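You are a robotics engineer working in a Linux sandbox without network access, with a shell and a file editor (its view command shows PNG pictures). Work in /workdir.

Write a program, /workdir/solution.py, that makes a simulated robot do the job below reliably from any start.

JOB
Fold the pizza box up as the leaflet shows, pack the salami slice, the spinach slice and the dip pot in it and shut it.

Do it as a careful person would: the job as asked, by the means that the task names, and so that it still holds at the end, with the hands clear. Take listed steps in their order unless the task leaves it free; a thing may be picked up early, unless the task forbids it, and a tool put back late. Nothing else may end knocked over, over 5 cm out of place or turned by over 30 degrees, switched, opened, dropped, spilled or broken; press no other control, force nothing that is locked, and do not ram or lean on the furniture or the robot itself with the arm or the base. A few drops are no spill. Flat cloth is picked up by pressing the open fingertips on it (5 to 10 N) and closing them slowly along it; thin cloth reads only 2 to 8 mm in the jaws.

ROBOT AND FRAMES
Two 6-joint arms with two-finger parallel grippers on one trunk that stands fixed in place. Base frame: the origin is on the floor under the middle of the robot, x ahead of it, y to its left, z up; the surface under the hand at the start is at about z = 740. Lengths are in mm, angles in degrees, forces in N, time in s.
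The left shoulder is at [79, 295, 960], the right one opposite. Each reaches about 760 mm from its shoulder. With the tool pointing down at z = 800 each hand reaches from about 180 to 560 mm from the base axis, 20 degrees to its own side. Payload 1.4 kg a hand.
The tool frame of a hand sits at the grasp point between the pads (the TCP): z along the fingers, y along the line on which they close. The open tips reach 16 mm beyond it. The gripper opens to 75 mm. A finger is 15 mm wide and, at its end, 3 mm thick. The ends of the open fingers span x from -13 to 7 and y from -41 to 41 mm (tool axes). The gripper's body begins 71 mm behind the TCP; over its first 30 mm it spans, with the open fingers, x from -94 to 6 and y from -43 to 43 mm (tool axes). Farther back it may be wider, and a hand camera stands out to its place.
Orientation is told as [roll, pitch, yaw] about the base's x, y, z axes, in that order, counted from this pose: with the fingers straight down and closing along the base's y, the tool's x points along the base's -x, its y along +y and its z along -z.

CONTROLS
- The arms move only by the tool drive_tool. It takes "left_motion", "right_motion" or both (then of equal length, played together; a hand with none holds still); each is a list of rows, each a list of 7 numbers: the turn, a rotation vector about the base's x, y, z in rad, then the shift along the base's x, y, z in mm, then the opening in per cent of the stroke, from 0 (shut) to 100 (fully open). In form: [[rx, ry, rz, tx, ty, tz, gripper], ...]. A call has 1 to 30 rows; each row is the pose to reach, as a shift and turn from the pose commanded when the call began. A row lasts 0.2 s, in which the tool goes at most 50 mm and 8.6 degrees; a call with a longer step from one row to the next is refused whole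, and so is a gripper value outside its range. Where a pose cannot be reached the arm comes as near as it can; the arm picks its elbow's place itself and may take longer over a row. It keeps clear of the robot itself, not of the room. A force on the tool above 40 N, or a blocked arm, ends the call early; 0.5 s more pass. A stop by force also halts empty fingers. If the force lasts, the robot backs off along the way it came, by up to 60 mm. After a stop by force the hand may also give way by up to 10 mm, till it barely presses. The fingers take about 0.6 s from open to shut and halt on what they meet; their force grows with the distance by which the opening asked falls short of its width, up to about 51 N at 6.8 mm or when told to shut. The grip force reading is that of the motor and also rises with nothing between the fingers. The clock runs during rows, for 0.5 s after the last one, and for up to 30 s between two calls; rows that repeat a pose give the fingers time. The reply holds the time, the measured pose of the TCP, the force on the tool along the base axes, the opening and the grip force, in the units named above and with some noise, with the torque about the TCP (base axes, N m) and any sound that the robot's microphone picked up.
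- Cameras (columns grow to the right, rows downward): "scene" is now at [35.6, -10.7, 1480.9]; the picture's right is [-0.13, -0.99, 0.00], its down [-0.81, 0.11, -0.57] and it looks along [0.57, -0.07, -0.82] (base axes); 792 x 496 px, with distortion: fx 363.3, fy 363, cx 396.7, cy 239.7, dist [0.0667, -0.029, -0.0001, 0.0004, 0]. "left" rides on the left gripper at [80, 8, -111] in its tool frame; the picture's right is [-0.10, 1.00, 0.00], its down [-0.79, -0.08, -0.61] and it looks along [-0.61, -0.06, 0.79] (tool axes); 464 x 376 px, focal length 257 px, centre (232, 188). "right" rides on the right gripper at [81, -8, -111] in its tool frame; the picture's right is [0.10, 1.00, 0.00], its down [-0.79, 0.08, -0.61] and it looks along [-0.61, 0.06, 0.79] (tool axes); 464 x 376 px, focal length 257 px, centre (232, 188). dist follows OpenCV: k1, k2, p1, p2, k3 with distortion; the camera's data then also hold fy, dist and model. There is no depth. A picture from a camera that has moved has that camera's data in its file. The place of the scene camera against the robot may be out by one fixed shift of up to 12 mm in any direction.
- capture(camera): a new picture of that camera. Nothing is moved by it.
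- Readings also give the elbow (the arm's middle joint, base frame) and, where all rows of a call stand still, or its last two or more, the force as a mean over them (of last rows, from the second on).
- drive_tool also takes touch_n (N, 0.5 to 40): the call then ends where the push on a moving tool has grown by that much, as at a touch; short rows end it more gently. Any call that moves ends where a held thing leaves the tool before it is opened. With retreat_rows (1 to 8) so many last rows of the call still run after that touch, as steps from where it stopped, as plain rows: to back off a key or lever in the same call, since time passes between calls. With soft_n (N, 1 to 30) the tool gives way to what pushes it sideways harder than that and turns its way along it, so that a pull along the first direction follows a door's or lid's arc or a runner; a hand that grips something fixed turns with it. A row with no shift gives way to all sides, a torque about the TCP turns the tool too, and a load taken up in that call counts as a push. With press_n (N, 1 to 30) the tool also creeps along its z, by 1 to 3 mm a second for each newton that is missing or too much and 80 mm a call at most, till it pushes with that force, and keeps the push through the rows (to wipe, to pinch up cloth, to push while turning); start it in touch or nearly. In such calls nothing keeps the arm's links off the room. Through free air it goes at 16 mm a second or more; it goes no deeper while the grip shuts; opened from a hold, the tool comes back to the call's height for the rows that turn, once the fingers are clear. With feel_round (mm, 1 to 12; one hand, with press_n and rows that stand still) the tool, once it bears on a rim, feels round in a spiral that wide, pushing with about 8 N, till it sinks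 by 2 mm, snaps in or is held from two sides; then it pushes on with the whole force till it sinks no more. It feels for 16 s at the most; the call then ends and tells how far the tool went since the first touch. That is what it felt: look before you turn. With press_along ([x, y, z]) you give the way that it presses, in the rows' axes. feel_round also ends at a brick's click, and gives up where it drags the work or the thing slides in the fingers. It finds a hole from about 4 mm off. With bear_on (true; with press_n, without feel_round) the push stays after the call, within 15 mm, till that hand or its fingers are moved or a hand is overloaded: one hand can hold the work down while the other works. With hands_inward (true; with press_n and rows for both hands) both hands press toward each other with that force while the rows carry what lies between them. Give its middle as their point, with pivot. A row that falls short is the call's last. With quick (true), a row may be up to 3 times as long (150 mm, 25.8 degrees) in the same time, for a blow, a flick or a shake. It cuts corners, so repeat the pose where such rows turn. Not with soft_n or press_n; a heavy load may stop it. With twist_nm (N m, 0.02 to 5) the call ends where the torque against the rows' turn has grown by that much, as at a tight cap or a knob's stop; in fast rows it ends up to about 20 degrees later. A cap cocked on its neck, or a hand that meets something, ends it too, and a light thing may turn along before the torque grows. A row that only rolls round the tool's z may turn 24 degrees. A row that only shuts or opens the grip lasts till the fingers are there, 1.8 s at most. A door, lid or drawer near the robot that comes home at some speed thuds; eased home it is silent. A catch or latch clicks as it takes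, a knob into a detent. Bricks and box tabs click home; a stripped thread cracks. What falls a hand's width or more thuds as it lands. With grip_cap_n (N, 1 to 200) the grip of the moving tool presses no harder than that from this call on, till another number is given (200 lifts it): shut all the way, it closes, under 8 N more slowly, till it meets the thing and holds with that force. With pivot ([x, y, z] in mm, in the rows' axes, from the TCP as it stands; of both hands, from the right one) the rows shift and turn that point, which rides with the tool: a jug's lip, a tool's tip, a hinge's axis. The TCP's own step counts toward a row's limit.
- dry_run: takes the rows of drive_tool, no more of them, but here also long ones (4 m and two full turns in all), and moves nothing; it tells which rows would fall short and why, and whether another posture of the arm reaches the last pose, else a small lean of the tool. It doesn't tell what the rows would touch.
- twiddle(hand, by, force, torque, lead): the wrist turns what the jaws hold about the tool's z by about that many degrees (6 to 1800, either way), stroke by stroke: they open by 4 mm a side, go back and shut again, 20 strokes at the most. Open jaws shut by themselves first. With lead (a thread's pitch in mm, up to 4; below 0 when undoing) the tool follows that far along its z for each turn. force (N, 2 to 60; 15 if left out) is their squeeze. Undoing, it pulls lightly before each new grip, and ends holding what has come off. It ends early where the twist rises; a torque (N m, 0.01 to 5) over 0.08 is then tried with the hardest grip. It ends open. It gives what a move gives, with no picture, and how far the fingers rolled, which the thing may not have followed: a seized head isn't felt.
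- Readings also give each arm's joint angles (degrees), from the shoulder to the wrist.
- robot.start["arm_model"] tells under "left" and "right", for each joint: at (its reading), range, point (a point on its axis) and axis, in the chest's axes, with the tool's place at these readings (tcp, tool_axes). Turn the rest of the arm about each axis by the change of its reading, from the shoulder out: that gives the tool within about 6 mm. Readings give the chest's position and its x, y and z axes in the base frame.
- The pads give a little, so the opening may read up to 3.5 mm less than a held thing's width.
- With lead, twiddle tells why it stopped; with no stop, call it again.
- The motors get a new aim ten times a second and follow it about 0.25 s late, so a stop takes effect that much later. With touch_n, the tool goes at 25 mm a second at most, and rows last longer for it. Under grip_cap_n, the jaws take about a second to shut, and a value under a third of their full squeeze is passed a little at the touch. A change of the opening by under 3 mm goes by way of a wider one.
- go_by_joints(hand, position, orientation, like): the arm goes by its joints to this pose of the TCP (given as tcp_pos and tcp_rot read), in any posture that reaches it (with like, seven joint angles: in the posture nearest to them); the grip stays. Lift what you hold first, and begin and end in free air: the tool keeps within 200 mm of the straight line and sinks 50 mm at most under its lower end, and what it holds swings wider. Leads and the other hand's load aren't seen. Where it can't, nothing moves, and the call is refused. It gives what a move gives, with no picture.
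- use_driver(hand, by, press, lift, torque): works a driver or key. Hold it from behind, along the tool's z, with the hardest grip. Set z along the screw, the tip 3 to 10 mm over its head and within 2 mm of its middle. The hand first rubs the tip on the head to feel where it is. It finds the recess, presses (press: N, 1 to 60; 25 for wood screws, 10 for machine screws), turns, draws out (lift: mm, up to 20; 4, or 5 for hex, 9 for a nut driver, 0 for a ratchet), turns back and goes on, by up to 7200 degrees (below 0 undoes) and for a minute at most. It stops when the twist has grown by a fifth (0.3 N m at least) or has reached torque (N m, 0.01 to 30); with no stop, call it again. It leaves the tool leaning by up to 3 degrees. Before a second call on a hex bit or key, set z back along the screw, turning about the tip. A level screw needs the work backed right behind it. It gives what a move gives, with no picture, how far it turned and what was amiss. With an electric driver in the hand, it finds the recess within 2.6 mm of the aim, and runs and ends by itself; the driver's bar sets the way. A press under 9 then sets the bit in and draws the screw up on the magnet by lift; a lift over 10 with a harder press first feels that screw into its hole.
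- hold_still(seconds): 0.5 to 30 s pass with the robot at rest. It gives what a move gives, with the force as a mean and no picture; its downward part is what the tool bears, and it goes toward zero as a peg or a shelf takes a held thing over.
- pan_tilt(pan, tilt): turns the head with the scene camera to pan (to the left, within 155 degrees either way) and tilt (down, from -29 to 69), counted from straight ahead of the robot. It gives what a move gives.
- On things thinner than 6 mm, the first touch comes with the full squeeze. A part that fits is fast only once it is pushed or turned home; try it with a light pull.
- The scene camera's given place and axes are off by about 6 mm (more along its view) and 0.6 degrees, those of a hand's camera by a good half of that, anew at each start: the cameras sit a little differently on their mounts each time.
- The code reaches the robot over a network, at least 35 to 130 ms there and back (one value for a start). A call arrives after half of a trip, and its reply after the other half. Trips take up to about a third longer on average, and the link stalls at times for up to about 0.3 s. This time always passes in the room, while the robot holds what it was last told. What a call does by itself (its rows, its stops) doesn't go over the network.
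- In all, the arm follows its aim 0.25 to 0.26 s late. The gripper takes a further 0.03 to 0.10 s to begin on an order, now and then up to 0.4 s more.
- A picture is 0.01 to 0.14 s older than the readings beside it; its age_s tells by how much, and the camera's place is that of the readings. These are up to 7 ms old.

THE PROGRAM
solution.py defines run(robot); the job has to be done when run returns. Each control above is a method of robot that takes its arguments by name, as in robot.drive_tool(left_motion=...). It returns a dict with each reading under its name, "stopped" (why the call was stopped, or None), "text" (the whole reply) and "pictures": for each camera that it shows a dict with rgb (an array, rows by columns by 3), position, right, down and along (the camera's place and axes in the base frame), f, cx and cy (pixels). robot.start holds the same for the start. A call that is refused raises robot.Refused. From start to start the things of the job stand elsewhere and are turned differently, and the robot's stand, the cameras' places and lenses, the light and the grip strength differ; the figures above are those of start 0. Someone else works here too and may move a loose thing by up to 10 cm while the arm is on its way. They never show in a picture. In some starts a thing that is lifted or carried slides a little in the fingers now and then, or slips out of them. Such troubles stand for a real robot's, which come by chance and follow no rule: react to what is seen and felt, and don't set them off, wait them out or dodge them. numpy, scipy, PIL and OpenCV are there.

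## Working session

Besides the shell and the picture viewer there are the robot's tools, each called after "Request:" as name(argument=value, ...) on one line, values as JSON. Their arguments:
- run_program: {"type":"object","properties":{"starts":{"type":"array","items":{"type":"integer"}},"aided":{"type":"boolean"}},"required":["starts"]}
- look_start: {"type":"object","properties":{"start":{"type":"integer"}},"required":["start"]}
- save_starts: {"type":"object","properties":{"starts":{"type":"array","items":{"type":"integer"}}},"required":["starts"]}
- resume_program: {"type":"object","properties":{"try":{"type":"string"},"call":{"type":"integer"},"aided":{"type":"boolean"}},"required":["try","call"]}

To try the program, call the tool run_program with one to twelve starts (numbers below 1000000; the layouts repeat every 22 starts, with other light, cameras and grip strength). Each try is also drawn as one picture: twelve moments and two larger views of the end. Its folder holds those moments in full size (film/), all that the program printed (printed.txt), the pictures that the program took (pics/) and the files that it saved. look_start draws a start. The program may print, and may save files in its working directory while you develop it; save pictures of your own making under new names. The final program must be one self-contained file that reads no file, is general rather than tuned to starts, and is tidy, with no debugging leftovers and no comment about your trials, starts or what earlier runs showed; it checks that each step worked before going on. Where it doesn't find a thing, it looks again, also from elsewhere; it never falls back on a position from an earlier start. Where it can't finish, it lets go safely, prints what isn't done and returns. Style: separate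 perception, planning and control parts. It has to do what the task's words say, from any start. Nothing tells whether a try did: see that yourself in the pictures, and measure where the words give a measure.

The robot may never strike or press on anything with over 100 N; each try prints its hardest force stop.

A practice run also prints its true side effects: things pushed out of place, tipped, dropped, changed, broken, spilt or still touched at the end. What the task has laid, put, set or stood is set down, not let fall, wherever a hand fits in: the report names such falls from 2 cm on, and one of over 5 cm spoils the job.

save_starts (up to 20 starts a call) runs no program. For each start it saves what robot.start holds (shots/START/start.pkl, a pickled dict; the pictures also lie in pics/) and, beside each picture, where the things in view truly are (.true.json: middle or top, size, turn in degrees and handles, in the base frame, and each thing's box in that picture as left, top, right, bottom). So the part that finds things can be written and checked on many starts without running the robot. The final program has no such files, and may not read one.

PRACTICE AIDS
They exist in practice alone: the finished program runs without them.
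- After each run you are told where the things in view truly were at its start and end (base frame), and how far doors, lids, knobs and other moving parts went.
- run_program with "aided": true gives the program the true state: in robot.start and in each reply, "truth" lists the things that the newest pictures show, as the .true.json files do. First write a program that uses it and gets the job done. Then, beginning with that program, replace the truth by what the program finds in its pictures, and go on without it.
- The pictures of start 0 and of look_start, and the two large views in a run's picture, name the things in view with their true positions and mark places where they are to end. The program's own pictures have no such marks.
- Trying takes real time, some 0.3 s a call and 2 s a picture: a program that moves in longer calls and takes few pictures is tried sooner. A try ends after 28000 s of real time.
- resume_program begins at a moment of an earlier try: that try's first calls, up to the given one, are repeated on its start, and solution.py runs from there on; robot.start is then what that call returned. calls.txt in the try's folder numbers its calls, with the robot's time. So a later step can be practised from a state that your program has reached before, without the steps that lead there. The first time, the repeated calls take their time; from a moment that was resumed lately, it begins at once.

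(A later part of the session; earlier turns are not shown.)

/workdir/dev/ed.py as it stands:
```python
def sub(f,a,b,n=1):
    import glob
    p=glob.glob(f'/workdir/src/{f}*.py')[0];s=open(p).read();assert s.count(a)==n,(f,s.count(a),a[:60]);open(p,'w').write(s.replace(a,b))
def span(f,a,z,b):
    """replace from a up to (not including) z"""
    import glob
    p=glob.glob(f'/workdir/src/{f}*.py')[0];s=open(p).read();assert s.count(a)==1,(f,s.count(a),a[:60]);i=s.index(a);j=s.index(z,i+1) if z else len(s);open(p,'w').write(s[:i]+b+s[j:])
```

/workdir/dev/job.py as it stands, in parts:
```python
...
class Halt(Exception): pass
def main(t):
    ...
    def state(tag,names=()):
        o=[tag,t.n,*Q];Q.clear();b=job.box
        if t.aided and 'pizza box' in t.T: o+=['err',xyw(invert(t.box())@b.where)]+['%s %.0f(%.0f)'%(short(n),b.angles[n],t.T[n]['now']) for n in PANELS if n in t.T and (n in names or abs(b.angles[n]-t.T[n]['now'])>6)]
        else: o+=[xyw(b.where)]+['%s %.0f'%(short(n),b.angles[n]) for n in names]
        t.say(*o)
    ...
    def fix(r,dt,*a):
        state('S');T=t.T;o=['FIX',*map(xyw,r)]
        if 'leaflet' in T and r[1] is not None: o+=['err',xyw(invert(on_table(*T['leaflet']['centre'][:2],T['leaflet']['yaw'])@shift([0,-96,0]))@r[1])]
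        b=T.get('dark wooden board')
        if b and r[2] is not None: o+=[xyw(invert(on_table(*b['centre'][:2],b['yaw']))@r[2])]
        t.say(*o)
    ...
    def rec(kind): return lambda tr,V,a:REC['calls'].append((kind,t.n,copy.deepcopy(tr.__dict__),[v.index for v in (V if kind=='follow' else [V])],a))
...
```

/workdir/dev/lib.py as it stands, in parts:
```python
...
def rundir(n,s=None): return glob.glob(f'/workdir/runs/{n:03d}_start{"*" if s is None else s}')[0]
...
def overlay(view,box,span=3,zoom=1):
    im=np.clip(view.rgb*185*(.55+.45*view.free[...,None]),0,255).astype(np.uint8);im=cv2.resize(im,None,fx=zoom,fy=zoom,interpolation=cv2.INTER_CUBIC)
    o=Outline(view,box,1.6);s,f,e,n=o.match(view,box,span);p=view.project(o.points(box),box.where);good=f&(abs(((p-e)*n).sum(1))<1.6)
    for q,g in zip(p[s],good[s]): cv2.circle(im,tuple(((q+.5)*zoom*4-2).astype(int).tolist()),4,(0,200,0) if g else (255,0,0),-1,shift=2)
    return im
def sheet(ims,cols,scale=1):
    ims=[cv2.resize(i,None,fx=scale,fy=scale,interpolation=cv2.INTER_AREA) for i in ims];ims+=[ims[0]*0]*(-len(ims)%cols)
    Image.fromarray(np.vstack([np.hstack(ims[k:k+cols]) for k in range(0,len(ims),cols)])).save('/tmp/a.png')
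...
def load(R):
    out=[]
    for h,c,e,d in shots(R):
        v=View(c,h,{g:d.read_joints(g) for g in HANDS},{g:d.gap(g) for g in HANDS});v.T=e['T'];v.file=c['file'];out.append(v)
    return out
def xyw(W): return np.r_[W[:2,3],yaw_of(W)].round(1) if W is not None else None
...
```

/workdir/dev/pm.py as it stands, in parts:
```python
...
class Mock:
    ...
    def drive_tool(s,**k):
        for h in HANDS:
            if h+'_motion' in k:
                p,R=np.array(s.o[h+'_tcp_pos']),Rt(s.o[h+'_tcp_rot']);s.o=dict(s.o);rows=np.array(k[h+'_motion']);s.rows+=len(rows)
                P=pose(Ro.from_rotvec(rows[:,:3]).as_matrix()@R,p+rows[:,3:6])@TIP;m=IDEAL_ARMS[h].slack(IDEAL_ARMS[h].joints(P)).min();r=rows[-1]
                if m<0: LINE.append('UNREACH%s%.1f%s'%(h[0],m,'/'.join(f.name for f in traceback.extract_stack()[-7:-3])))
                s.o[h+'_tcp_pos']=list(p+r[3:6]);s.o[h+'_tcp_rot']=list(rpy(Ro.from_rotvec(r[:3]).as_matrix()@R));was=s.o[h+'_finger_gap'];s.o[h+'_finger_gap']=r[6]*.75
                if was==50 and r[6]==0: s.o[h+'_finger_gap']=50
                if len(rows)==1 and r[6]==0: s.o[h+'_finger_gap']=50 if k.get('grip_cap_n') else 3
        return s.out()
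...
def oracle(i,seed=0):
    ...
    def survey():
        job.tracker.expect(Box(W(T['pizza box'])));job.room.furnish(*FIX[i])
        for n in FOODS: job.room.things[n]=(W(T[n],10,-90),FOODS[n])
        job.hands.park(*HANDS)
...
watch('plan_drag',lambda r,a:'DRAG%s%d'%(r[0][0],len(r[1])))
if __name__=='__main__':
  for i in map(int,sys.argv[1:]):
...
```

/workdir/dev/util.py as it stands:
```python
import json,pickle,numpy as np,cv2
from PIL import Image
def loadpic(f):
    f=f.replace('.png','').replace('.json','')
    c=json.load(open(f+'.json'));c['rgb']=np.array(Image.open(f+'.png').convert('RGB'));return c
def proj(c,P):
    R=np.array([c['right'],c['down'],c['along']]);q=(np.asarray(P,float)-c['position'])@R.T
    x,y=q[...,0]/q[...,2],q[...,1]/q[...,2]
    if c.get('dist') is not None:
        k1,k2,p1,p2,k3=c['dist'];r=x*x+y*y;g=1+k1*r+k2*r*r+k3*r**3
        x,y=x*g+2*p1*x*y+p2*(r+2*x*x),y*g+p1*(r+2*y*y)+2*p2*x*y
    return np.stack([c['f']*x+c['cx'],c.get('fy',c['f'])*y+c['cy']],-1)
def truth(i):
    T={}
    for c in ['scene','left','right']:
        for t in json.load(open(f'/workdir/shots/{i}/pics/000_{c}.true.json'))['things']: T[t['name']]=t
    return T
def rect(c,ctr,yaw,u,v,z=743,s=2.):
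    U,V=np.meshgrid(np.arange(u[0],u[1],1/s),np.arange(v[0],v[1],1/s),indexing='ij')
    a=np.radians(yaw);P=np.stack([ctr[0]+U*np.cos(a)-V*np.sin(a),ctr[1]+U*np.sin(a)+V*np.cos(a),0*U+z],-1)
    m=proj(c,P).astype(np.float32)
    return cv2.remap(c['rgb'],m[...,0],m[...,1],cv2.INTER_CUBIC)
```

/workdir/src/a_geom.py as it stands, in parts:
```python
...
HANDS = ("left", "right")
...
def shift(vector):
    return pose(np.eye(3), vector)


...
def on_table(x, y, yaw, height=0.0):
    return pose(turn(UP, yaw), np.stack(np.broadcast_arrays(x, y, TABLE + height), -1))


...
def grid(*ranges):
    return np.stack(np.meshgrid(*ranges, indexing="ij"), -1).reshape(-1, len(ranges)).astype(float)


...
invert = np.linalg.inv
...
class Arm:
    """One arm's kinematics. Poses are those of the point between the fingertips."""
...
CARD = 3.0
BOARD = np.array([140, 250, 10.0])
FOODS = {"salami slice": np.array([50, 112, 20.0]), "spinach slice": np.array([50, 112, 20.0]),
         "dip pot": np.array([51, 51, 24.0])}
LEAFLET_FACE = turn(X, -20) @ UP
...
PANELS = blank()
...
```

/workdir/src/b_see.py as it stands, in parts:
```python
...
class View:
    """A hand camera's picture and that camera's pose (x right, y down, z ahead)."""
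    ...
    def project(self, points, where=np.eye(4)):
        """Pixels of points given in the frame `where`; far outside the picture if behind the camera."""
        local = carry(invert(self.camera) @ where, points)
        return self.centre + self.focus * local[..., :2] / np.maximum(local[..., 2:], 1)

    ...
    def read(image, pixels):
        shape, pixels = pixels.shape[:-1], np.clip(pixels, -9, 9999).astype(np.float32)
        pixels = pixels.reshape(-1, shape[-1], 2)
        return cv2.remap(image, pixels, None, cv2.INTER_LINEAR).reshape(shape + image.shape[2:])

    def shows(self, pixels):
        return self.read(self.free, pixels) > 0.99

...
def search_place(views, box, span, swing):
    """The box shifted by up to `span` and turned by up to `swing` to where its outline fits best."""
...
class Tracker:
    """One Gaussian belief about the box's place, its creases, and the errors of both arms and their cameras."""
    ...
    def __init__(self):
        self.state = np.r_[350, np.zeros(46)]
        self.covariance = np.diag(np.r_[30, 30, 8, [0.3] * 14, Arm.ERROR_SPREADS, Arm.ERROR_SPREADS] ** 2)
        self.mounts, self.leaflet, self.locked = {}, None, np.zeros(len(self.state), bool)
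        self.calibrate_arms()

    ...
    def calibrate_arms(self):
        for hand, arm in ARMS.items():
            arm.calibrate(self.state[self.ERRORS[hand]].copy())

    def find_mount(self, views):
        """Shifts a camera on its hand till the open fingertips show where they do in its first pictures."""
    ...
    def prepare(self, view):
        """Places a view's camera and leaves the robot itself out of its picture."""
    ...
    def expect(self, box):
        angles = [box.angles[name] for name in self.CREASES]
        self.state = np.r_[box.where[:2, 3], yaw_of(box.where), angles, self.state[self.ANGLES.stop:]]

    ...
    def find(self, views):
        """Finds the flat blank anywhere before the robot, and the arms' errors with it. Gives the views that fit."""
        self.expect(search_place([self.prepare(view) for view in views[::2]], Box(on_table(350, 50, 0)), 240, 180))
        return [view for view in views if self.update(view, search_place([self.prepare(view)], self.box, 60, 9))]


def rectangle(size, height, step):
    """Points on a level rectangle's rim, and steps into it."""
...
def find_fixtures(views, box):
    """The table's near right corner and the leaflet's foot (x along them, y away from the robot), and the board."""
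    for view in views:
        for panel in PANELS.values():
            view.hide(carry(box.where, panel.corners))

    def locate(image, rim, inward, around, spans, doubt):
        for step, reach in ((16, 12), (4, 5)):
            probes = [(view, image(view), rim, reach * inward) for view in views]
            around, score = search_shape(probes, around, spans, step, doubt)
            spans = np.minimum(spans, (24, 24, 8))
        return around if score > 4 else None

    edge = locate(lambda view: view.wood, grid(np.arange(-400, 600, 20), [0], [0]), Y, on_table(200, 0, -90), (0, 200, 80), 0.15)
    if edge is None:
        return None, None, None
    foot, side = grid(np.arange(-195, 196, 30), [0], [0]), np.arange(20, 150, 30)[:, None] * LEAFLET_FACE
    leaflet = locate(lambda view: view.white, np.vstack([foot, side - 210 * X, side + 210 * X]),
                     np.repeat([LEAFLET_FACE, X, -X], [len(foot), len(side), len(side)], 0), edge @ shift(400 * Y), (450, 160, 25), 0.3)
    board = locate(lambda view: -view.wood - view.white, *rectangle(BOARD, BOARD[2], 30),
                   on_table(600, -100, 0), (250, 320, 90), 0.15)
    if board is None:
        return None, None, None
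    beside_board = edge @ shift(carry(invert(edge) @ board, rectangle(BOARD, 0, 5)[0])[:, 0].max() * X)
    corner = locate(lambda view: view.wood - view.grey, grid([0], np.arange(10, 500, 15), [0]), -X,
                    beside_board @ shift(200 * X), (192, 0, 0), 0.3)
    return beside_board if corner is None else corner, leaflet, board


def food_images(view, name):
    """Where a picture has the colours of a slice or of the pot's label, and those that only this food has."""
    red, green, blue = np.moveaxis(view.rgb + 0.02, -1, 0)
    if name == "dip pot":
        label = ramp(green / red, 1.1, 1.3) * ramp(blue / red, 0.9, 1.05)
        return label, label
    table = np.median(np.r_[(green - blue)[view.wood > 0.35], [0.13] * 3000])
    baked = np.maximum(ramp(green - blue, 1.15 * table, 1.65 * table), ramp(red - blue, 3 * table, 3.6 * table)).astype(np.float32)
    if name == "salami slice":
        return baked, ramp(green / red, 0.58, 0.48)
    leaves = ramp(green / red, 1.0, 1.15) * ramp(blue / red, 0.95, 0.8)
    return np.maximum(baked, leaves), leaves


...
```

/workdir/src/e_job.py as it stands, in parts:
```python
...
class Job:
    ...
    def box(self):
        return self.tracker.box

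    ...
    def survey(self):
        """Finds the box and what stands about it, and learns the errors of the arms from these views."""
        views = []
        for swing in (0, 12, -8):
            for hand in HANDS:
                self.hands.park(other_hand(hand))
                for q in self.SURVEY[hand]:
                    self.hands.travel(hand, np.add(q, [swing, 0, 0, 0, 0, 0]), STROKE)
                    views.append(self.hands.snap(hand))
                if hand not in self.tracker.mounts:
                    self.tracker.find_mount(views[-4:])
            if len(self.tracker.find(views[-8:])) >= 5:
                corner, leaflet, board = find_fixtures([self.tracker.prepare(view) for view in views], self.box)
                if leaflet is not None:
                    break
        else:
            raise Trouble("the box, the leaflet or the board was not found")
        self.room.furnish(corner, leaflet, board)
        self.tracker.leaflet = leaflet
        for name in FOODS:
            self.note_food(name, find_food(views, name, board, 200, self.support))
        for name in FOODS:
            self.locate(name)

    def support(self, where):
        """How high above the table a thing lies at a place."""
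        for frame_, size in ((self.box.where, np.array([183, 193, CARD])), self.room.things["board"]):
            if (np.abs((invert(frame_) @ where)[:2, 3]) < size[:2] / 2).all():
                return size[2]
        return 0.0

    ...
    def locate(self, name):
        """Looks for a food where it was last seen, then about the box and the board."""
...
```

```bash
cd /workdir/dev; pkill -f pm.py; python3 - <<'E'
s=open('pm.py').read()
s=s.replace("""s.o[h+'_finger_gap']=r[6]*.75
                if len(rows)==1 and r[6]==0: s.o[h+'_finger_gap']=50 if k.get('grip_cap_n') else 3""","""was=s.o[h+'_finger_gap'];s.o[h+'_finger_gap']=r[6]*.75
                if was==50 and r[6]==0: s.o[h+'_finger_gap']=50
                if len(rows)==1 and r[6]==0: s.o[h+'_finger_gap']=50 if k.get('grip_cap_n') else 3""")
open('pm.py','w').write(s)
E
cat > sv.py <<'E'
from lib import *
import os
def get(i):
    f=f'/tmp/sv{i}.pkl'
    if not os.path.exists(f):
        V=load(rundir(50 if i<11 else 87,i))[:8];t=Tracker()
        for h in HANDS: t.find_mount([v for v in V if v.hand==h])
        ok=t.find(V);pickle.dump((t,V,len(ok)),open(f,'wb'))
    t,V,n=pickle.load(open(f,'rb'));t.calibrate_arms();return t,V,n
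if __name__=='__main__':
  for i in map(int,sys.argv[1:]):
    t,V,n=get(i);T=truth(i);t0=time.time();r=find_fixtures([t.prepare(v) for v in V],t.box);W=lambda n:on_table(*T[n]['centre'][:2],T[n]['yaw'])
    print(i,n,'box',xyw(invert(W('pizza box'))@t.box.where),'corner',xyw(r[0]),'leaf',None if r[1] is None or 'leaflet' not in T else xyw(invert(W('leaflet')@shift([0,-96,0]))@r[1]),'board',None if r[2] is None else xyw(invert(W('dark wooden board'))@r[2]),'%.0fs'%(time.time()-t0),flush=True)
E
(./py sv.py 15 18 16 20 0 1 2 3 4 5 6 > /tmp/sva.txt 2>&1 &) ; ./py sv.py 7 8 9 10 11 12 13 14 17 19 21 > /tmp/svb.txt 2>&1; sleep 15; cat /tmp/sva.txt /tmp/svb.txt
```

```text
15 8 box [-0.8  0.9 -0.1] corner None leaf None board None 0s
18 8 box [-0.5  0.6 -0.4] corner None leaf None board None 1s
Traceback (most recent call last):
  File "/workdir/dev/sv.py", line 13, in <module>
    print(i,n,'box',xyw(invert(W('pizza box'))@t.box.where),'corner',xyw(r[0]),'leaf',None if r[1] is None or 'leaflet' not in T else xyw(invert(W('leaflet')@shift([0,-96,0]))@r[1]),'board',None if r[2] is None else xyw(invert(W('dark wooden board'))@r[2]),'%.0fs'%(time.time()-t0),flush=True)
                                                                                                                                                                                                                                   ~^^^^^^^^^^^^^^^^^^^^^
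  File "/workdir/dev/sv.py", line 12, in <lambda>
    t,V,n=get(i);T=truth(i);t0=time.time();r=find_fixtures([t.prepare(v) for v in V],t.box);W=lambda n:on_table(*T[n]['centre'][:2],T[n]['yaw'])
                                                                                                                 ~^^^
KeyError: 'dark wooden board'
```

```bash
cd /workdir/dev; cat /tmp/svb.txt | tail -5; ls /workdir/shots; cat util.py; sed -i 's/T=truth(i);t0/T={**truth(i),**V[-1].T};t0/' sv.py; cat > q.py <<'E'
from sv import *
for i in range(22):
    T=truth(i);print(i,{k:(np.round(v['centre'][:2]).astype(int).tolist(),round(v['yaw'])) for k,v in T.items() if k in('pizza box','leaflet') or 'board' in k or 'table' in k or 'plate' in k or 'tray' in k},[k for k in T if k not in PANELS and k not in FOODS and k not in('pizza box','leaflet','dark wooden board')])
E
./py q.py
```

```text
                                                                                                                                                                                                                                   ~^^^^^^^^^^^^^^^^^^^^^
  File "/workdir/dev/sv.py", line 12, in <lambda>
    t,V,n=get(i);T=truth(i);t0=time.time();r=find_fixtures([t.prepare(v) for v in V],t.box);W=lambda n:on_table(*T[n]['centre'][:2],T[n]['yaw'])
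                                                                                                                 ~^^^
KeyError: 'dark wooden board'
0
1
10
11
12
13
14
15
16
17
18
19
2
20
21
3
4
5
6
7
8
9
import json,pickle,numpy as np,cv2
from PIL import Image
def loadpic(f):
    f=f.replace('.png','').replace('.json','')
    c=json.load(open(f+'.json'));c['rgb']=np.array(Image.open(f+'.png').convert('RGB'));return c
def proj(c,P):
    R=np.array([c['right'],c['down'],c['along']]);q=(np.asarray(P,float)-c['position'])@R.T
    x,y=q[...,0]/q[...,2],q[...,1]/q[...,2]
    if c.get('dist') is not None:
        k1,k2,p1,p2,k3=c['dist'];r=x*x+y*y;g=1+k1*r+k2*r*r+k3*r**3
        x,y=x*g+2*p1*x*y+p2*(r+2*x*x),y*g+p1*(r+2*y*y)+2*p2*x*y
    return np.stack([c['f']*x+c['cx'],c.get('fy',c['f'])*y+c['cy']],-1)
def truth(i):
    T={}
    for c in ['scene','left','right']:
        for t in json.load(open(f'/workdir/shots/{i}/pics/000_{c}.true.json'))['things']: T[t['name']]=t
    return T
def rect(c,ctr,yaw,u,v,z=743,s=2.):
    U,V=np.meshgrid(np.arange(u[0],u[1],1/s),np.arange(v[0],v[1],1/s),indexing='ij')
    a=np.radians(yaw);P=np.stack([ctr[0]+U*np.cos(a)-V*np.sin(a),ctr[1]+U*np.sin(a)+V*np.cos(a),0*U+z],-1)
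    m=proj(c,P).astype(np.float32)
    return cv2.remap(c['rgb'],m[...,0],m[...,1],cv2.INTER_CUBIC)
0 {'pizza box': ([328, 199], 45)} ['pizza box inside', 'pizza box right side', 'pizza box back wall', 'pizza box left side', 'pizza box front wall', 'pizza box right back ear', 'pizza box left front ear', 'pizza box left back ear', 'pizza box wall top', 'pizza box right front ear', 'pizza box inner wall', 'pizza box leaflet']
1 {'pizza box': ([401, 229], 56)} ['pizza box inside', 'pizza box left side', 'pizza box left back ear', 'pizza box back wall', 'pizza box left front ear', 'pizza box left lid wing', 'pizza box front wall', 'pizza box lid', 'pizza box wall top', 'pizza box right side', 'pizza box right back ear', 'pizza box inner wall']
2 {'pizza box': ([393, 113], 47)} ['pizza box inside', 'pizza box left front ear', 'pizza box left back ear', 'pizza box left side', 'pizza box back wall', 'pizza box left lid wing', 'pizza box inner wall', 'pizza box wall top', 'pizza box front wall', 'pizza box lid', 'pizza box right back ear', 'pizza box right side']
3 {'pizza box': ([352, 240], 75)} ['pizza box inside', 'pizza box back wall', 'pizza box left side', 'pizza box right side', 'pizza box left back ear', 'pizza box right back ear', 'pizza box front wall', 'pizza box lid', 'pizza box wall top', 'pizza box left front ear', 'pizza box right front ear', 'pizza box inner wall']
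4 {'pizza box': ([282, 148], 56), 'dark wooden board': ([574, -96], 63)} ['pizza box inside', 'pizza box right side', 'pizza box right front ear', 'pizza box front wall', 'pizza box left front ear', 'pizza box right back ear', 'pizza box wall top', 'pizza box leaflet', 'pizza box back wall', 'pizza box inner wall', 'pizza box left side']
5 {'pizza box': ([345, 177], 41)} ['pizza box inside', 'pizza box back wall', 'pizza box right side', 'pizza box left front ear', 'pizza box left side', 'pizza box right back ear', 'pizza box front wall', 'pizza box left back ear', 'pizza box wall top', 'pizza box right front ear', 'pizza box inner wall', 'pizza box lid']
6 {'pizza box': ([380, 190], 80)} ['pizza box inside', 'pizza box left side', 'pizza box left back ear', 'pizza box back wall', 'pizza box left front ear', 'pizza box left lid wing', 'pizza box front wall', 'pizza box lid', 'pizza box right side', 'pizza box right back ear', 'pizza box wall top', 'pizza box inner wall']
7 {'pizza box': ([326, 204], 47)} ['pizza box inside', 'pizza box right side', 'pizza box right front ear', 'pizza box front wall', 'pizza box right back ear', 'pizza box back wall', 'pizza box wall top', 'pizza box inner wall', 'pizza box left side', 'pizza box leaflet', 'pizza box left front ear', 'pizza box lid']
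8 {'pizza box': ([391, 165], 40), 'dark wooden board': ([614, -65], 130)} ['pizza box inside', 'pizza box left front ear', 'pizza box left side', 'pizza box left back ear', 'pizza box inner wall', 'pizza box back wall', 'pizza box wall top', 'pizza box front wall', 'pizza box left lid wing', 'pizza box lid', 'pizza box right side']
9 {'pizza box': ([342, 168], 25)} ['pizza box inside', 'pizza box right side', 'pizza box back wall', 'pizza box right back ear', 'pizza box front wall', 'pizza box right front ear', 'pizza box left side', 'pizza box wall top', 'pizza box inner wall', 'pizza box leaflet', 'pizza box left front ear', 'pizza box lid']
10 {'pizza box': ([363, 156], 55)} ['pizza box inside', 'pizza box back wall', 'pizza box right side', 'pizza box right back ear', 'pizza box left side', 'pizza box left front ear', 'pizza box front wall', 'pizza box left back ear', 'pizza box wall top', 'pizza box right front ear', 'pizza box lid', 'pizza box inner wall']
11 {'pizza box': ([355, 139], 27)} ['pizza box inside', 'pizza box left side', 'pizza box left front ear', 'pizza box back wall', 'pizza box left back ear', 'pizza box front wall', 'pizza box wall top', 'pizza box inner wall', 'pizza box right side', 'pizza box right back ear', 'pizza box right front ear', 'pizza box lid']
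12 {'pizza box': ([349, 164], 65)} ['pizza box inside', 'pizza box back wall', 'pizza box left side', 'pizza box left back ear', 'pizza box left front ear', 'pizza box right side', 'pizza box right back ear', 'pizza box front wall', 'pizza box lid', 'pizza box left lid wing', 'pizza box wall top', 'pizza box right front ear']
13 {'pizza box': ([392, 114], 71)} ['pizza box inside', 'pizza box back wall', 'pizza box right back ear', 'pizza box left back ear', 'pizza box lid', 'pizza box right side', 'pizza box left side', 'pizza box right lid wing', 'pizza box left lid wing', 'pizza box front wall', 'pizza box right front ear', 'pizza box wall top']
14 {'pizza box': ([397, 80], 58)} ['pizza box inside', 'pizza box left side', 'pizza box left front ear', 'pizza box left back ear', 'pizza box back wall', 'pizza box front wall', 'pizza box lid', 'pizza box right back ear', 'pizza box wall top', 'pizza box right lid wing', 'pizza box inner wall', 'pizza box left lid wing']
15 {'pizza box': ([322, 103], 24), 'dark wooden board': ([515, -274], 59)} ['pizza box inside', 'pizza box left side', 'pizza box left front ear', 'pizza box front wall', 'pizza box left back ear', 'pizza box back wall', 'pizza box wall top', 'pizza box inner wall', 'pizza box right side', 'pizza box right front ear', 'pizza box right back ear']
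16 {'pizza box': ([396, 28], 29), 'dark wooden board': ([558, -288], -97)} ['pizza box inside', 'pizza box left back ear', 'pizza box left side', 'pizza box back wall', 'pizza box left front ear', 'pizza box left lid wing', 'pizza box lid', 'pizza box front wall', 'pizza box inner wall', 'pizza box right back ear', 'pizza box wall top']
17 {'pizza box': ([423, 220], 47)} ['pizza box inside', 'pizza box left back ear', 'pizza box left side', 'pizza box back wall', 'pizza box left lid wing', 'pizza box lid', 'pizza box right back ear', 'pizza box right side', 'pizza box left front ear', 'pizza box front wall', 'pizza box wall top', 'pizza box right lid wing']
18 {'pizza box': ([308, 70], 48)} ['pizza box inside', 'pizza box left side', 'pizza box back wall', 'pizza box left back ear', 'pizza box front wall', 'pizza box right side', 'pizza box left front ear', 'pizza box wall top', 'pizza box right back ear', 'pizza box inner wall', 'pizza box right front ear', 'pizza box lid']
19 {'pizza box': ([356, 25], 39)} ['pizza box inside', 'pizza box left front ear', 'pizza box back wall', 'pizza box left back ear', 'pizza box inner wall', 'pizza box left side', 'pizza box wall top', 'pizza box front wall', 'pizza box lid', 'pizza box left lid wing', 'pizza box right back ear', 'pizza box right side']
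20 {'pizza box': ([429, 125], 64)} ['pizza box inside', 'pizza box back wall', 'pizza box right back ear', 'pizza box right side', 'pizza box left back ear', 'pizza box lid', 'pizza box left side', 'pizza box right lid wing', 'pizza box left front ear', 'pizza box left lid wing', 'pizza box front wall', 'pizza box right front ear']
21 {'pizza box': ([349, 197], 59)} ['pizza box inside', 'pizza box back wall', 'pizza box right side', 'pizza box left side', 'pizza box right back ear', 'pizza box front wall', 'pizza box left back ear', 'pizza box wall top', 'pizza box right front ear', 'pizza box left front ear', 'pizza box lid', 'pizza box inner wall']
```

```bash
cd /workdir/dev; python3 - <<'E'
s=open('sv.py').read()
s=s.replace("'board',None if r[2] is None else","'board',None if r[2] is None or 'dark wooden board' not in T else")
open('sv.py','w').write(s)
E
(./py sv.py 15 18 16 20 0 1 2 3 4 5 6 > /tmp/sva.txt 2>&1 &) ; ./py sv.py 7 8 9 10 11 12 13 14 17 19 21 > /tmp/svb.txt 2>&1; sleep 5; cat /tmp/sva.txt /tmp/svb.txt
cat > q.py <<'E'
from sv import *
t,V,n=get(15);V=[t.prepare(v) for v in V]
sheet([np.clip(v.rgb*185,0,255).astype(np.uint8) for v in V]+[np.repeat(np.clip(v.wood*v.free*255,0,255).astype(np.uint8)[...,None],3,2) for v in V],4,.7)
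E
./py q.py
```

```text
15 8 box [-0.8  0.9 -0.1] corner None leaf None board None 0s
18 8 box [-0.5  0.6 -0.4] corner None leaf None board None 2s
16 8 box [0.6 1.7 0. ] corner [ 244. -444.  -90.] leaf None board [  -7.2   -7.4 -179.8] 2s
20 8 box [ 0.2 -5.3 -1.2] corner None leaf None board None 2s
0 7 box [ 1.6 -0.9 -0.3] corner [ 560.  -356.8  -45.2] leaf [ 3.6  5.5 -0.2] board [-6.2 -4.7  0.2] 2s
1 7 box [ 1.4  3.  -0.2] corner [ 603.5 -385.6  -43.6] leaf [0.9 2.2 1.8] board [   0.2   -8.9 -179.6] 1s
2 8 box [ 0.2  2.7 -0.3] corner [ 624.8 -423.1  -45.2] leaf [-1.1  5.  -0.4] board None 1s
3 6 box [0.9 2.4 0.4] corner [ 595.3 -317.5  -45.2] leaf [-3.3  3.9  0.4] board [  11.     7.4 -179. ] 1s
rue)
                                                                                                                                                                                                                                   ^^^^^^^^^^^^^^^^^^^^^^
  File "/workdir/dev/sv.py", line 12, in <lambda>
    t,V,n=get(i);T={**truth(i),**V[-1].T};t0=time.time();r=find_fixtures([t.prepare(v) for v in V],t.box);W=lambda n:on_table(*T[n]['centre'][:2],T[n]['yaw'])
                                                                                                                 ^^^^
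KeyError: 'dark wooden board'
7 7 box [-0.2 -3.2 -0.4] corner [ 561.9 -364.4  -45.2] leaf [ 5.6  1.6 -1. ] board [  5.1  -7.1 178.8] 2s
8 8 box [ 1.4  0.1 -0.1] corner [ 559.8 -356.6  -45.2] leaf [ 6.6  4.6 -0.6] board [   6.4    0.7 -179.6] 2s
9 7 box [ 1.2  0.2 -0.7] corner [ 631.2 -358.4  -45.2] leaf [ 4.9  4.  -0.4] board [-2.9 10.6  0.2] 2s
10 8 box [ 1.1  0.9 -0.7] corner [ 593.2 -390.3  -45.2] leaf [ 0.4  4.7 -0.8] board [-7.3 -1.6 -0.8] 2s
11 7 box [1.3 1.  0.1] corner [ 560.3 -357.1  -45.2] leaf [1.2 3.9 0. ] board [   9.6    0.6 -178.6] 2s
12 7 box [ 0.6  0.5 -0. ] corner [ 627.2 -354.4  -45.2] leaf [ 1.2 -0.8 -1. ] board [  5.3   5.5 179.6] 2s
Traceback (most recent call last):
  File "/workdir/dev/sv.py", line 12, in <module>
    t,V,n=get(i);T={**truth(i),**V[-1].T};t0=time.time();r=find_fixtures([t.prepare(v) for v in V],t.box);W=lambda n:on_table(*T[n]['centre'][:2],T[n]['yaw'])
          ~~~^^^
  File "/workdir/dev/sv.py", line 7, in get
    for h in HANDS: t.find_mount([v for v in V if v.hand==h])
                    ~~~~~~~~~~~~^^^^^^^^^^^^^^^^^^^^^^^^^^^^^
  File "/workdir/src/b_see.py", line 253, in find_mount
    view = views[0]
           ~~~~~^^^
IndexError: list index out of range
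```

View /tmp/a.png

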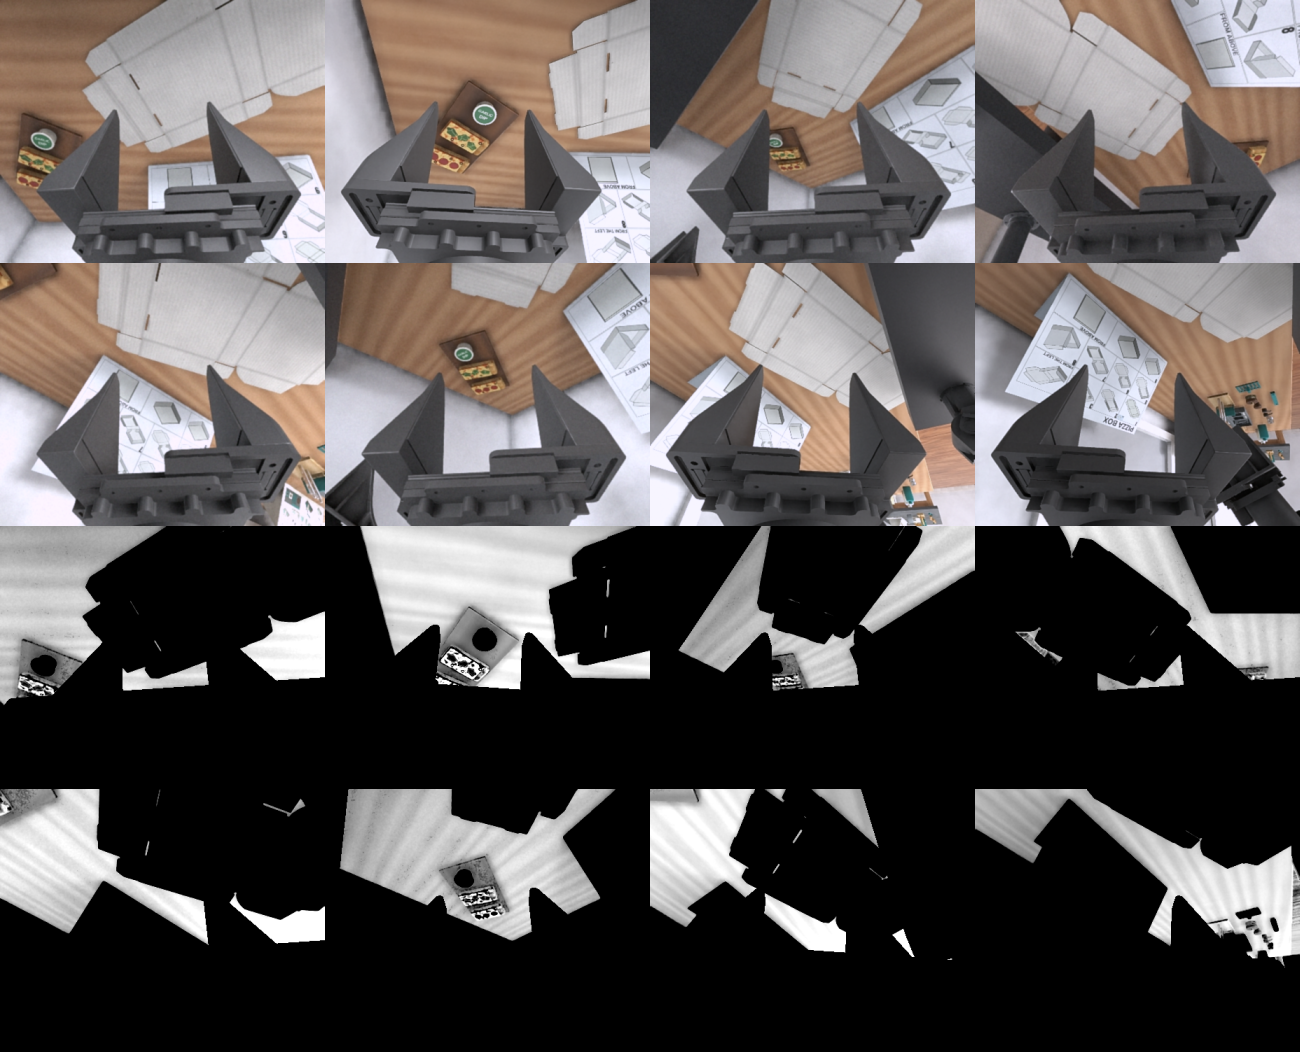

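```bash
cd /workdir/dev; for i in 11 12 13 14 15 16 17 18 19 20 21; do echo -n "$i: "; grep -h "^FIX\|^S " /workdir/runs/087_start$i/log.txt | cut -c1-200 | tr '\n' ' '; echo; done; grep -n "BEAM\|^BOARD\|LEAFLET_FACE =" /workdir/src/a_geom.py
python3 - <<'E'
s=open('sv.py').read()
s=s.replace("V=load(rundir(50 if i<11 else 87,i))[:8];","V=(load(rundir(50,i)) if i<11 else allviews(rundir(87,i),8))[:8];")
open('sv.py','w').write(s)
s=open('lib.py').read()
s+='''def allviews(R,n=999):
    C=pickle.load(open(R+'/rec.pkl','rb'));F=sorted(glob.glob(R+'/pics/*_left.png')+glob.glob(R+'/pics/*_right.png'),key=lambda f:int(f.split('/')[-1].split('_')[0]));F=F[len(F)-len(C['views']):];V=[]
    for f,(p,h,m,g,T) in list(zip(F,C['views']))[:n]:
        v=View(dict(p,rgb=np.array(Image.open(f).convert('RGB'))),h,m,g);v.T=T;V.append(v)
    return V
'''
open('lib.py','w').write(s)
E
rm /tmp/sv1?.pkl /tmp/sv2?.pkl
```

```text
11: S 18 l234/234~4 l385/391~2 l293/296~1 l41/41~0 r334/391~1 r194/223~0 r265/293~1 r129/132~0 err 1,0,-0.1 FIX 560,-357,-45.2 501,321,-50.0 616,-100,-51.2 err 3,-0,0.0 6,1,179.8 
12: S 18 l186/188~0 l305/336~3 l216/263~0 l21/21~0 r210/252~1 r169/214~1 r314/360~1 r158/163~3 err -0,-1,-0.1 FIX 629,-362,-45.2 460,369,-42.0 645,-71,-44.8 err 6,2,-1.0 1,5,-178.8 
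13: S 18 l254/258~2 l393/411~7 l297/307~0 l104/106~0 r262/281~3 r238/248~0 r315/357~1 r157/162~1 err 2,1,-0.0 FIX 627,-354,-45.2 535,362,-30.8 656,-82,-12.8 err -3,3,-0.8 10,10,179.2 
14: S 18 l265/271~1 l358/374~5 l258/276~1 l127/129~0 r298/325~10 r230/239~1 r338/361~1 r166/171~5 err -0,4,0.4 FIX 623,-356,-45.2 548,389,-46.8 676,-16,-6.4 err -3,-3,-0.8 
15: S 18 l240/246~3 l328/343~4 l279/285~2 l91/91~0 r310/321~1 r200/200~1 r258/259~4 r122/123~1 err -1,0,-0.2 FIX None None None S 36 l236/243~7 l372/383~12 l198/262~9 l63/63~9 r252/287~13 r179/180~6 r231/242~5 r168/206~3 err 0,7,0.1 FIX 650,-275,-32.4 None 506,-265,59.2 3,12,0.2 S 54 l221/227~19 l258/262~23 l196/211~8 l81/82~7 r269/311~18 r173/175~4 r231/296~8 r69/88~3 err 0,5,-0.1 FIX None None None 
16: S 18 l344/347~3 l499/513~6 l238/245~2 l142/147~2 r313/350~1 r220/221~2 r302/315~0 r216/243~10 err -0,2,0.2 FIX 244,-445,-90.0 728,36,-93.2 520,-276,84.8 -7,-39,-178.2 
17: S 18 l257/259~2 l230/231~1 l361/367~2 l85/85~0 r230/249~4 r308/345~0 r270/340~3 r214/217~3 err 0,0,0.1 FIX 559,-356,-45.2 487,385,-42.0 644,-25,-25.6 err 3,2,0.0 9,4,-179.6 
18: S 18 l204/234~2 l240/244~2 l210/214~1 l118/118~1 r185/226~1 r166/172~1 r244/287~3 r152/156~0 err -1,-1,-0.6 FIX None None None S 36 l165/190~8 l336/339~19 l235/241~6 l85/85~0 r170/216~6 r143/145~6 r206/221~14 r157/188~6 err -5,-2,-0.4 FIX 630,-433,-45.2 422,310,-43.6 594,-218,35.2 err 6,1,0.4 -7,6,0.2 
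19: S 18 l255/286~2 l192/196~10 l230/233~3 l133/145~2 r225/270~4 r175/175~2 r254/288~1 r136/142~3 err -3,3,-0.3 FIX 621,-424,-45.2 495,321,-46.8 620,-146,-17.6 err 1,-4,0.2 12,3,179.4 
20: S 18 l278/281~2 l413/476~30 l165/320~17 l135/140~1 r295/341~14 r196/239~2 r280/341~4 r173/182~3 err -7,-1,-0.3 FIX 625,-434,-45.2 566,262,-54.8 650,-112,-25.6 err 6,-6,0.2 8,10,179.4 
21: S 18 l184/189~5 l279/289~1 l297/317~2 l53/53~0 r208/214~3 r224/231~1 r261/288~1 r196/199~3 err -1,-1,-0.4 FIX 629,-291,-45.2 505,418,-45.2 609,-48,54.4 err 8,-2,-0.2 9,-7,178.4 
228:BEAM = np.array([[-65, -405, 798], [160, 405, 893.0]])
230:BOARD = np.array([140, 250, 10.0])
233:LEAFLET_FACE = turn(X, -20) @ UP
```

```bash
cd /workdir/dev; cat > q.py <<'E'
from sv import *
ims=[]
for i in (18,16):
    t,V,n=get(i);V=[t.prepare(v) for v in V];V=[V[k] for k in (1,2,4,6)]
    ims+=[np.clip(v.rgb*185,0,255).astype(np.uint8)[:260] for v in V]+[np.repeat(np.clip(v.wood*v.free*255,0,255).astype(np.uint8)[:260,:,None],3,2) for v in V]
sheet(ims,4,.7)
E
./py q.py
```

```text
(no output)
```

View /tmp/a.png

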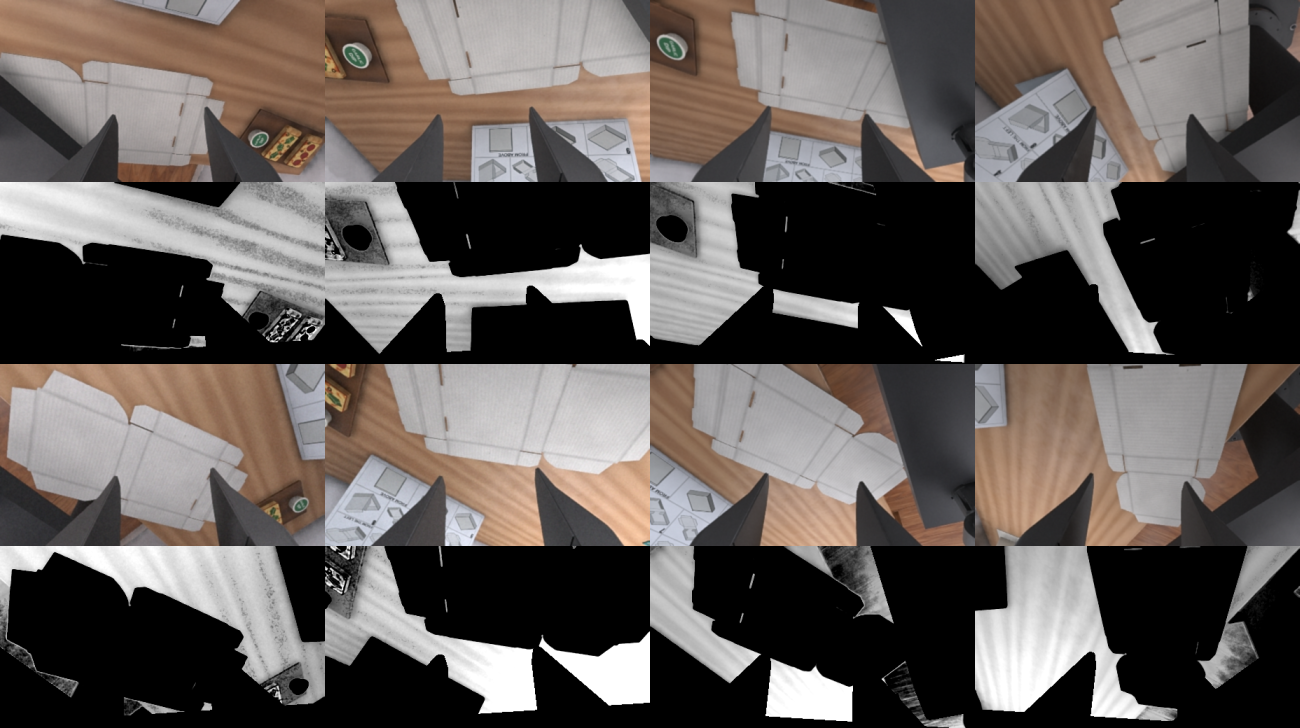

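```bash
cd /workdir/dev; cat ed.py; python3 - <<'E'
from ed import *
span('b','    edge = locate(lambda view: view.wood, grid','def food_images','''    wall = locate(lambda view: view.wood - view.grey, grid([0], np.arange(-300, 300, 15), [0]), -X, on_table(600, -350, -67), (300, 0, 39), 0.3)
    if wall is None:
        return None, None, None
    rows = (invert(wall) @ box.where)[1, 3] - np.arange(0, 400, 5)
    ground = grid(np.arange(-1000, -10, 15), rows, [0]).reshape(-1, len(rows), 3)
    woodiness = sum(((view.read(view.wood, pixels) - 0.4) * view.shows(pixels)).sum(0)
                    for view in views for pixels in [view.project(ground, wall)])
    corner = wall @ shift(rows[np.cumsum(woodiness - 0.1).argmax()] * Y)
    foot, side = grid(np.arange(-195, 196, 30), [0], [0]), np.arange(20, 150, 30)[:, None] * LEAFLET_FACE
    leaflet = locate(lambda view: view.white, np.vstack([foot, side - 210 * X, side + 210 * X]),
                     np.repeat([LEAFLET_FACE, X, -X], [len(foot), len(side), len(side)], 0), corner @ shift([-580, 440, 0]), (360, 180, 25), 0.3)
    board = locate(lambda view: -view.wood - view.white, *rectangle(BOARD, BOARD[2], 30), corner @ shift([-220, 250, 0]), (200, 280, 90), 0.15)
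    return corner, leaflet, board


''')
sub('e',"if leaflet is not None:","if leaflet is not None and board is not None:")
E
(./py sv.py 15 18 16 20 0 1 2 3 4 5 6 > /tmp/sva.txt 2>&1 &) ; ./py sv.py 7 8 9 10 11 12 13 14 17 19 21 > /tmp/svb.txt 2>&1; sleep 5; cat /tmp/sva.txt /tmp/svb.txt
```

```text
def sub(f,a,b,n=1):
    import glob
    p=glob.glob(f'/workdir/src/{f}*.py')[0];s=open(p).read();assert s.count(a)==n,(f,s.count(a),a[:60]);open(p,'w').write(s.replace(a,b))
def span(f,a,z,b):
    """replace from a up to (not including) z"""
    import glob
    p=glob.glob(f'/workdir/src/{f}*.py')[0];s=open(p).read();assert s.count(a)==1,(f,s.count(a),a[:60]);i=s.index(a);j=s.index(z,i+1) if z else len(s);open(p,'w').write(s[:i]+b+s[j:])
15 8 box [-1.4  0.4 -0.2] corner [ 131.  -444.1  -91. ] leaf [ 5.  -0.2 -0.2] board [   0.2    7.6 -178.8] 1s
18 8 box [-0.7 -1.  -0.6] corner [ 633.3 -427.3  -44.6] leaf [ 2.9  0.5 -0.6] board [-5.5  7.2  0.4] 1s
16 8 box [-0.2  2.   0.2] corner [ 241.7 -439.5  -91. ] leaf None board [-9.3 -9.2 -2. ] 1s
20 7 box [-6.5 -0.9 -0.3] corner [ 622.6 -432.   -46.2] leaf [ 5.8 -5.7  0.8] board [  8.6  10.3 179.6] 1s
0 7 box [ 1.6 -0.9 -0.3] corner [ 553.4 -358.8  -46.2] leaf [2.5 4.6 0.4] board [-5.6 -2.7  0.4] 1s
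1 7 box [ 1.4  3.  -0.2] corner [ 594.7 -382.1  -44.6] leaf [-0.7  4.5  0.8] board [ 1.8 -8.3  1.4] 1s
2 8 box [ 0.2  2.7 -0.3] corner [ 632.7 -418.1  -44.6] leaf [0.2 3.8 0.2] board None 1s
3 6 box [0.9 2.4 0.4] corner [ 601.7 -315.8  -44.6] leaf [-4.   4.1 -0.6] board [  8.5   4.6 179.6] 1s
4 7 box [-1.1  0.1  0.3] corner [ 563.7 -356.   -44.6] leaf [1.5 0.1 0.6] board [ -2.8   6.1 178.8] 1s
5 8 box [0.5 1.3 0.5] corner [ 626.4 -281.8  -46.2] leaf [-1.9  2.3 -0.4] board [-5.4 10.2  1.6] 1s
6 7 box [ 1.1  1.2 -0.3] corner [ 633.9 -348.   -44.6] leaf [1.3 5.2 0.2] board [-10.7  15.   -0.8] 1s
7 7 box [-0.2 -3.2 -0.4] corner [ 556.4 -361.4  -46.2] leaf [ 6.2  2.6 -0.4] board [ 4.5 -6.6 -0.2] 1s
8 8 box [ 1.4  0.1 -0.1] corner [ 551.9 -354.7  -46.2] leaf [5.2 2.2 0. ] board [   5.9   -0.3 -179.4] 1s
9 7 box [ 1.2  0.2 -0.7] corner [ 460.6 -383.2  -73.4] leaf None board [ -1.6  10.6 179.6] 2s
10 8 box [ 1.1  0.9 -0.7] corner [ 587.9 -387.8  -46.2] leaf [ 4.4  3.  -0.2] board [-7.2 -3.3 -0.6] 1s
11 7 box [ 0.7  0.1 -0.1] corner [ 564.9 -354.9  -44.6] leaf [2.4 3.7 0.6] board [   7.2   -0.3 -180. ] 1s
12 7 box [-0.4 -1.4 -0.1] corner [ 622.9 -359.8  -46.2] leaf [ 5.6 -2.1 -0.4] board [   4.1    4.4 -178.6] 1s
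13 8 box [ 1.8  1.4 -0. ] corner [ 632.5 -353.5  -44.6] leaf [ 0.9  3.8 -0.2] board [  8.3   7.4 177.8] 1s
14 8 box [-0.2  3.8  0.4] corner [ 627.8 -352.6  -44.6] leaf [-1.7 -3.7 -0.2] board None 1s
17 8 box [0.5 0.3 0.1] corner [ 565.  -354.7  -44.6] leaf [5.8 0.7 0.6] board [  7.8   5.2 179. ] 1s
19 8 box [-2.7  3.4 -0.3] corner [ 628.5 -422.5  -44.6] leaf [ 1.7 -4.   0.8] board [ 13.4  -0.8 179.6] 1s
21 8 box [-0.9 -1.4 -0.4] corner [ 623.2 -291.9  -46.2] leaf [ 6.7  0.4 -1.2] board [ 9.9 -5.6 -2.2] 1s
```

```bash
cd /workdir/dev; python3 - <<'E'
from ed import *
sub('b','wall = locate(lambda view: view.wood - view.grey,','wall = locate(lambda view: 0.2 * view.wood - view.grey,')
sub('b','''        self.expect(search_place([self.prepare(view) for view in views[::2]]''','''        self.covariance[self.PLACE, self.PLACE] += np.diag([30, 30, 8]) ** 2
        self.expect(search_place([self.prepare(view) for view in views[::2]]''')
sub('b','np.r_[30, 30, 8, [0.3] * 14,','np.r_[[0.3] * 17,')
sub('e','''        for frame_, size in ((self.box.where, np.array([183, 193, CARD])), self.room.things["board"]):
            if (np.abs((invert(frame_) @ where)[:2, 3]) < size[:2] / 2).all():''','''        for frame_, size in ((self.box.where, np.array([160, 170, CARD])), self.room.things["board"]):
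            if (np.abs((invert(frame_) @ where)[:2, 3]) < size[:2] / 2 + 12).all():''')
E
(./py sv.py 15 18 16 20 0 1 2 3 4 5 6 > /tmp/sva.txt 2>&1 &) ; ./py sv.py 7 8 9 10 11 12 13 14 17 19 21 > /tmp/svb.txt 2>&1; sleep 3; cat /tmp/sva.txt /tmp/svb.txt | sed 's/box.*corner//'
cat > q.py <<'E'
from sv import *
t,V,n=get(20);V=[t.prepare(v) for v in V]
sheet([overlay(v,t.box)[:280] for v in V[:6]],3,1)
for v in V: print(v.T['pizza box']['centre'],v.T['pizza box']['yaw'])
print(t.state[17:32]/Arm.ERROR_SPREADS);print(t.state[32:]/Arm.ERROR_SPREADS);print([m[:3,3] for m in t.mounts.values()])
E
./py q.py
```

```text
15 8  [ 131.  -444.1  -91. ] leaf [ 5.  -0.2 -0.2] board [   0.2    7.6 -178.8] 1s
18 8  [ 628.8 -431.6  -46.2] leaf [ 5.2  1.1 -0.6] board [-4.8  7.7  0.4] 1s
16 8  [ 241.7 -439.5  -91. ] leaf None board [-9.3 -9.2 -2. ] 1s
20 7  [ 622.6 -432.   -46.2] leaf [ 5.8 -5.7  0.8] board [  8.6  10.3 179.6] 1s
0 7  [ 553.4 -358.8  -46.2] leaf [2.5 4.6 0.4] board [-5.6 -2.7  0.4] 1s
1 7  [ 594.7 -382.1  -44.6] leaf [-0.7  4.5  0.8] board [ 1.8 -8.3  1.4] 1s
2 8  [ 632.7 -418.1  -44.6] leaf [0.2 3.8 0.2] board None 1s
3 6  [ 601.7 -315.8  -44.6] leaf [-4.   4.1 -0.6] board [  8.5   4.6 179.6] 1s
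4 7  [ 563.7 -356.   -44.6] leaf [1.5 0.1 0.6] board [ -2.8   6.1 178.8] 1s
5 8  [ 626.4 -281.8  -46.2] leaf [-1.9  2.3 -0.4] board [-5.4 10.2  1.6] 1s
6 7  [ 633.9 -348.   -44.6] leaf [1.3 5.2 0.2] board [-10.7  15.   -0.8] 1s
7 7  [ 556.4 -361.4  -46.2] leaf [ 6.2  2.6 -0.4] board [ 4.5 -6.6 -0.2] 1s
8 8  [ 551.9 -354.7  -46.2] leaf [5.2 2.2 0. ] board [   5.9   -0.3 -179.4] 1s
9 7  None leaf None board None 0s
10 8  [ 595.  -387.5  -44.6] leaf [ 4.8  1.4 -0.2] board [-7.7 -0.6 -0.6] 1s
11 7  [ 564.9 -354.9  -44.6] leaf [2.4 3.7 0.6] board [   7.2   -0.3 -180. ] 1s
12 7  [ 625.7 -362.7  -46.2] leaf [ 5.6 -0.7 -0.4] board [   4.1    3.5 -178.6] 1s
13 8  [ 632.5 -353.5  -44.6] leaf [ 0.9  3.8 -0.2] board [  8.3   7.4 177.8] 1s
14 8  [ 627.8 -352.6  -44.6] leaf [-1.7 -3.7 -0.2] board None 1s
17 8  [ 565.  -354.7  -44.6] leaf [5.8 0.7 0.6] board [  7.8   5.2 179. ] 1s
19 8  [ 628.5 -422.5  -44.6] leaf [ 1.7 -4.   0.8] board [ 13.4  -0.8 179.6] 1s
21 8  [ 623.2 -291.9  -46.2] leaf [ 6.7  0.4 -1.2] board [ 9.9 -5.6 -2.2] 1s
[429.0, 125.0, 741.0] 64.0
[429.0, 125.0, 741.0] 64.0
[429.0, 125.0, 741.0] 64.0
[429.0, 125.0, 741.0] 64.0
[429.0, 125.0, 741.0] 64.0
[429.0, 125.0, 741.0] 64.0
[429.0, 125.0, 741.0] 64.0
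[429.0, 125.0, 741.0] 64.0
[-0.79 -0.28 -0.48  1.02 -0.9   0.76  0.57  2.33 -0.11 -0.91  0.53 -0.22 -0.98  4.54 -0.  ]
[-0.86 -0.53 -0.35 -0.04 -0.82 -1.74 -0.55 -2.33 -0.22 -0.12 -0.41  0.04 -0.59 -0.66 -0.51]
[array([  74.2 ,    8.7 , -126.62]), array([  77.23,   -8.46, -120.84])]
```

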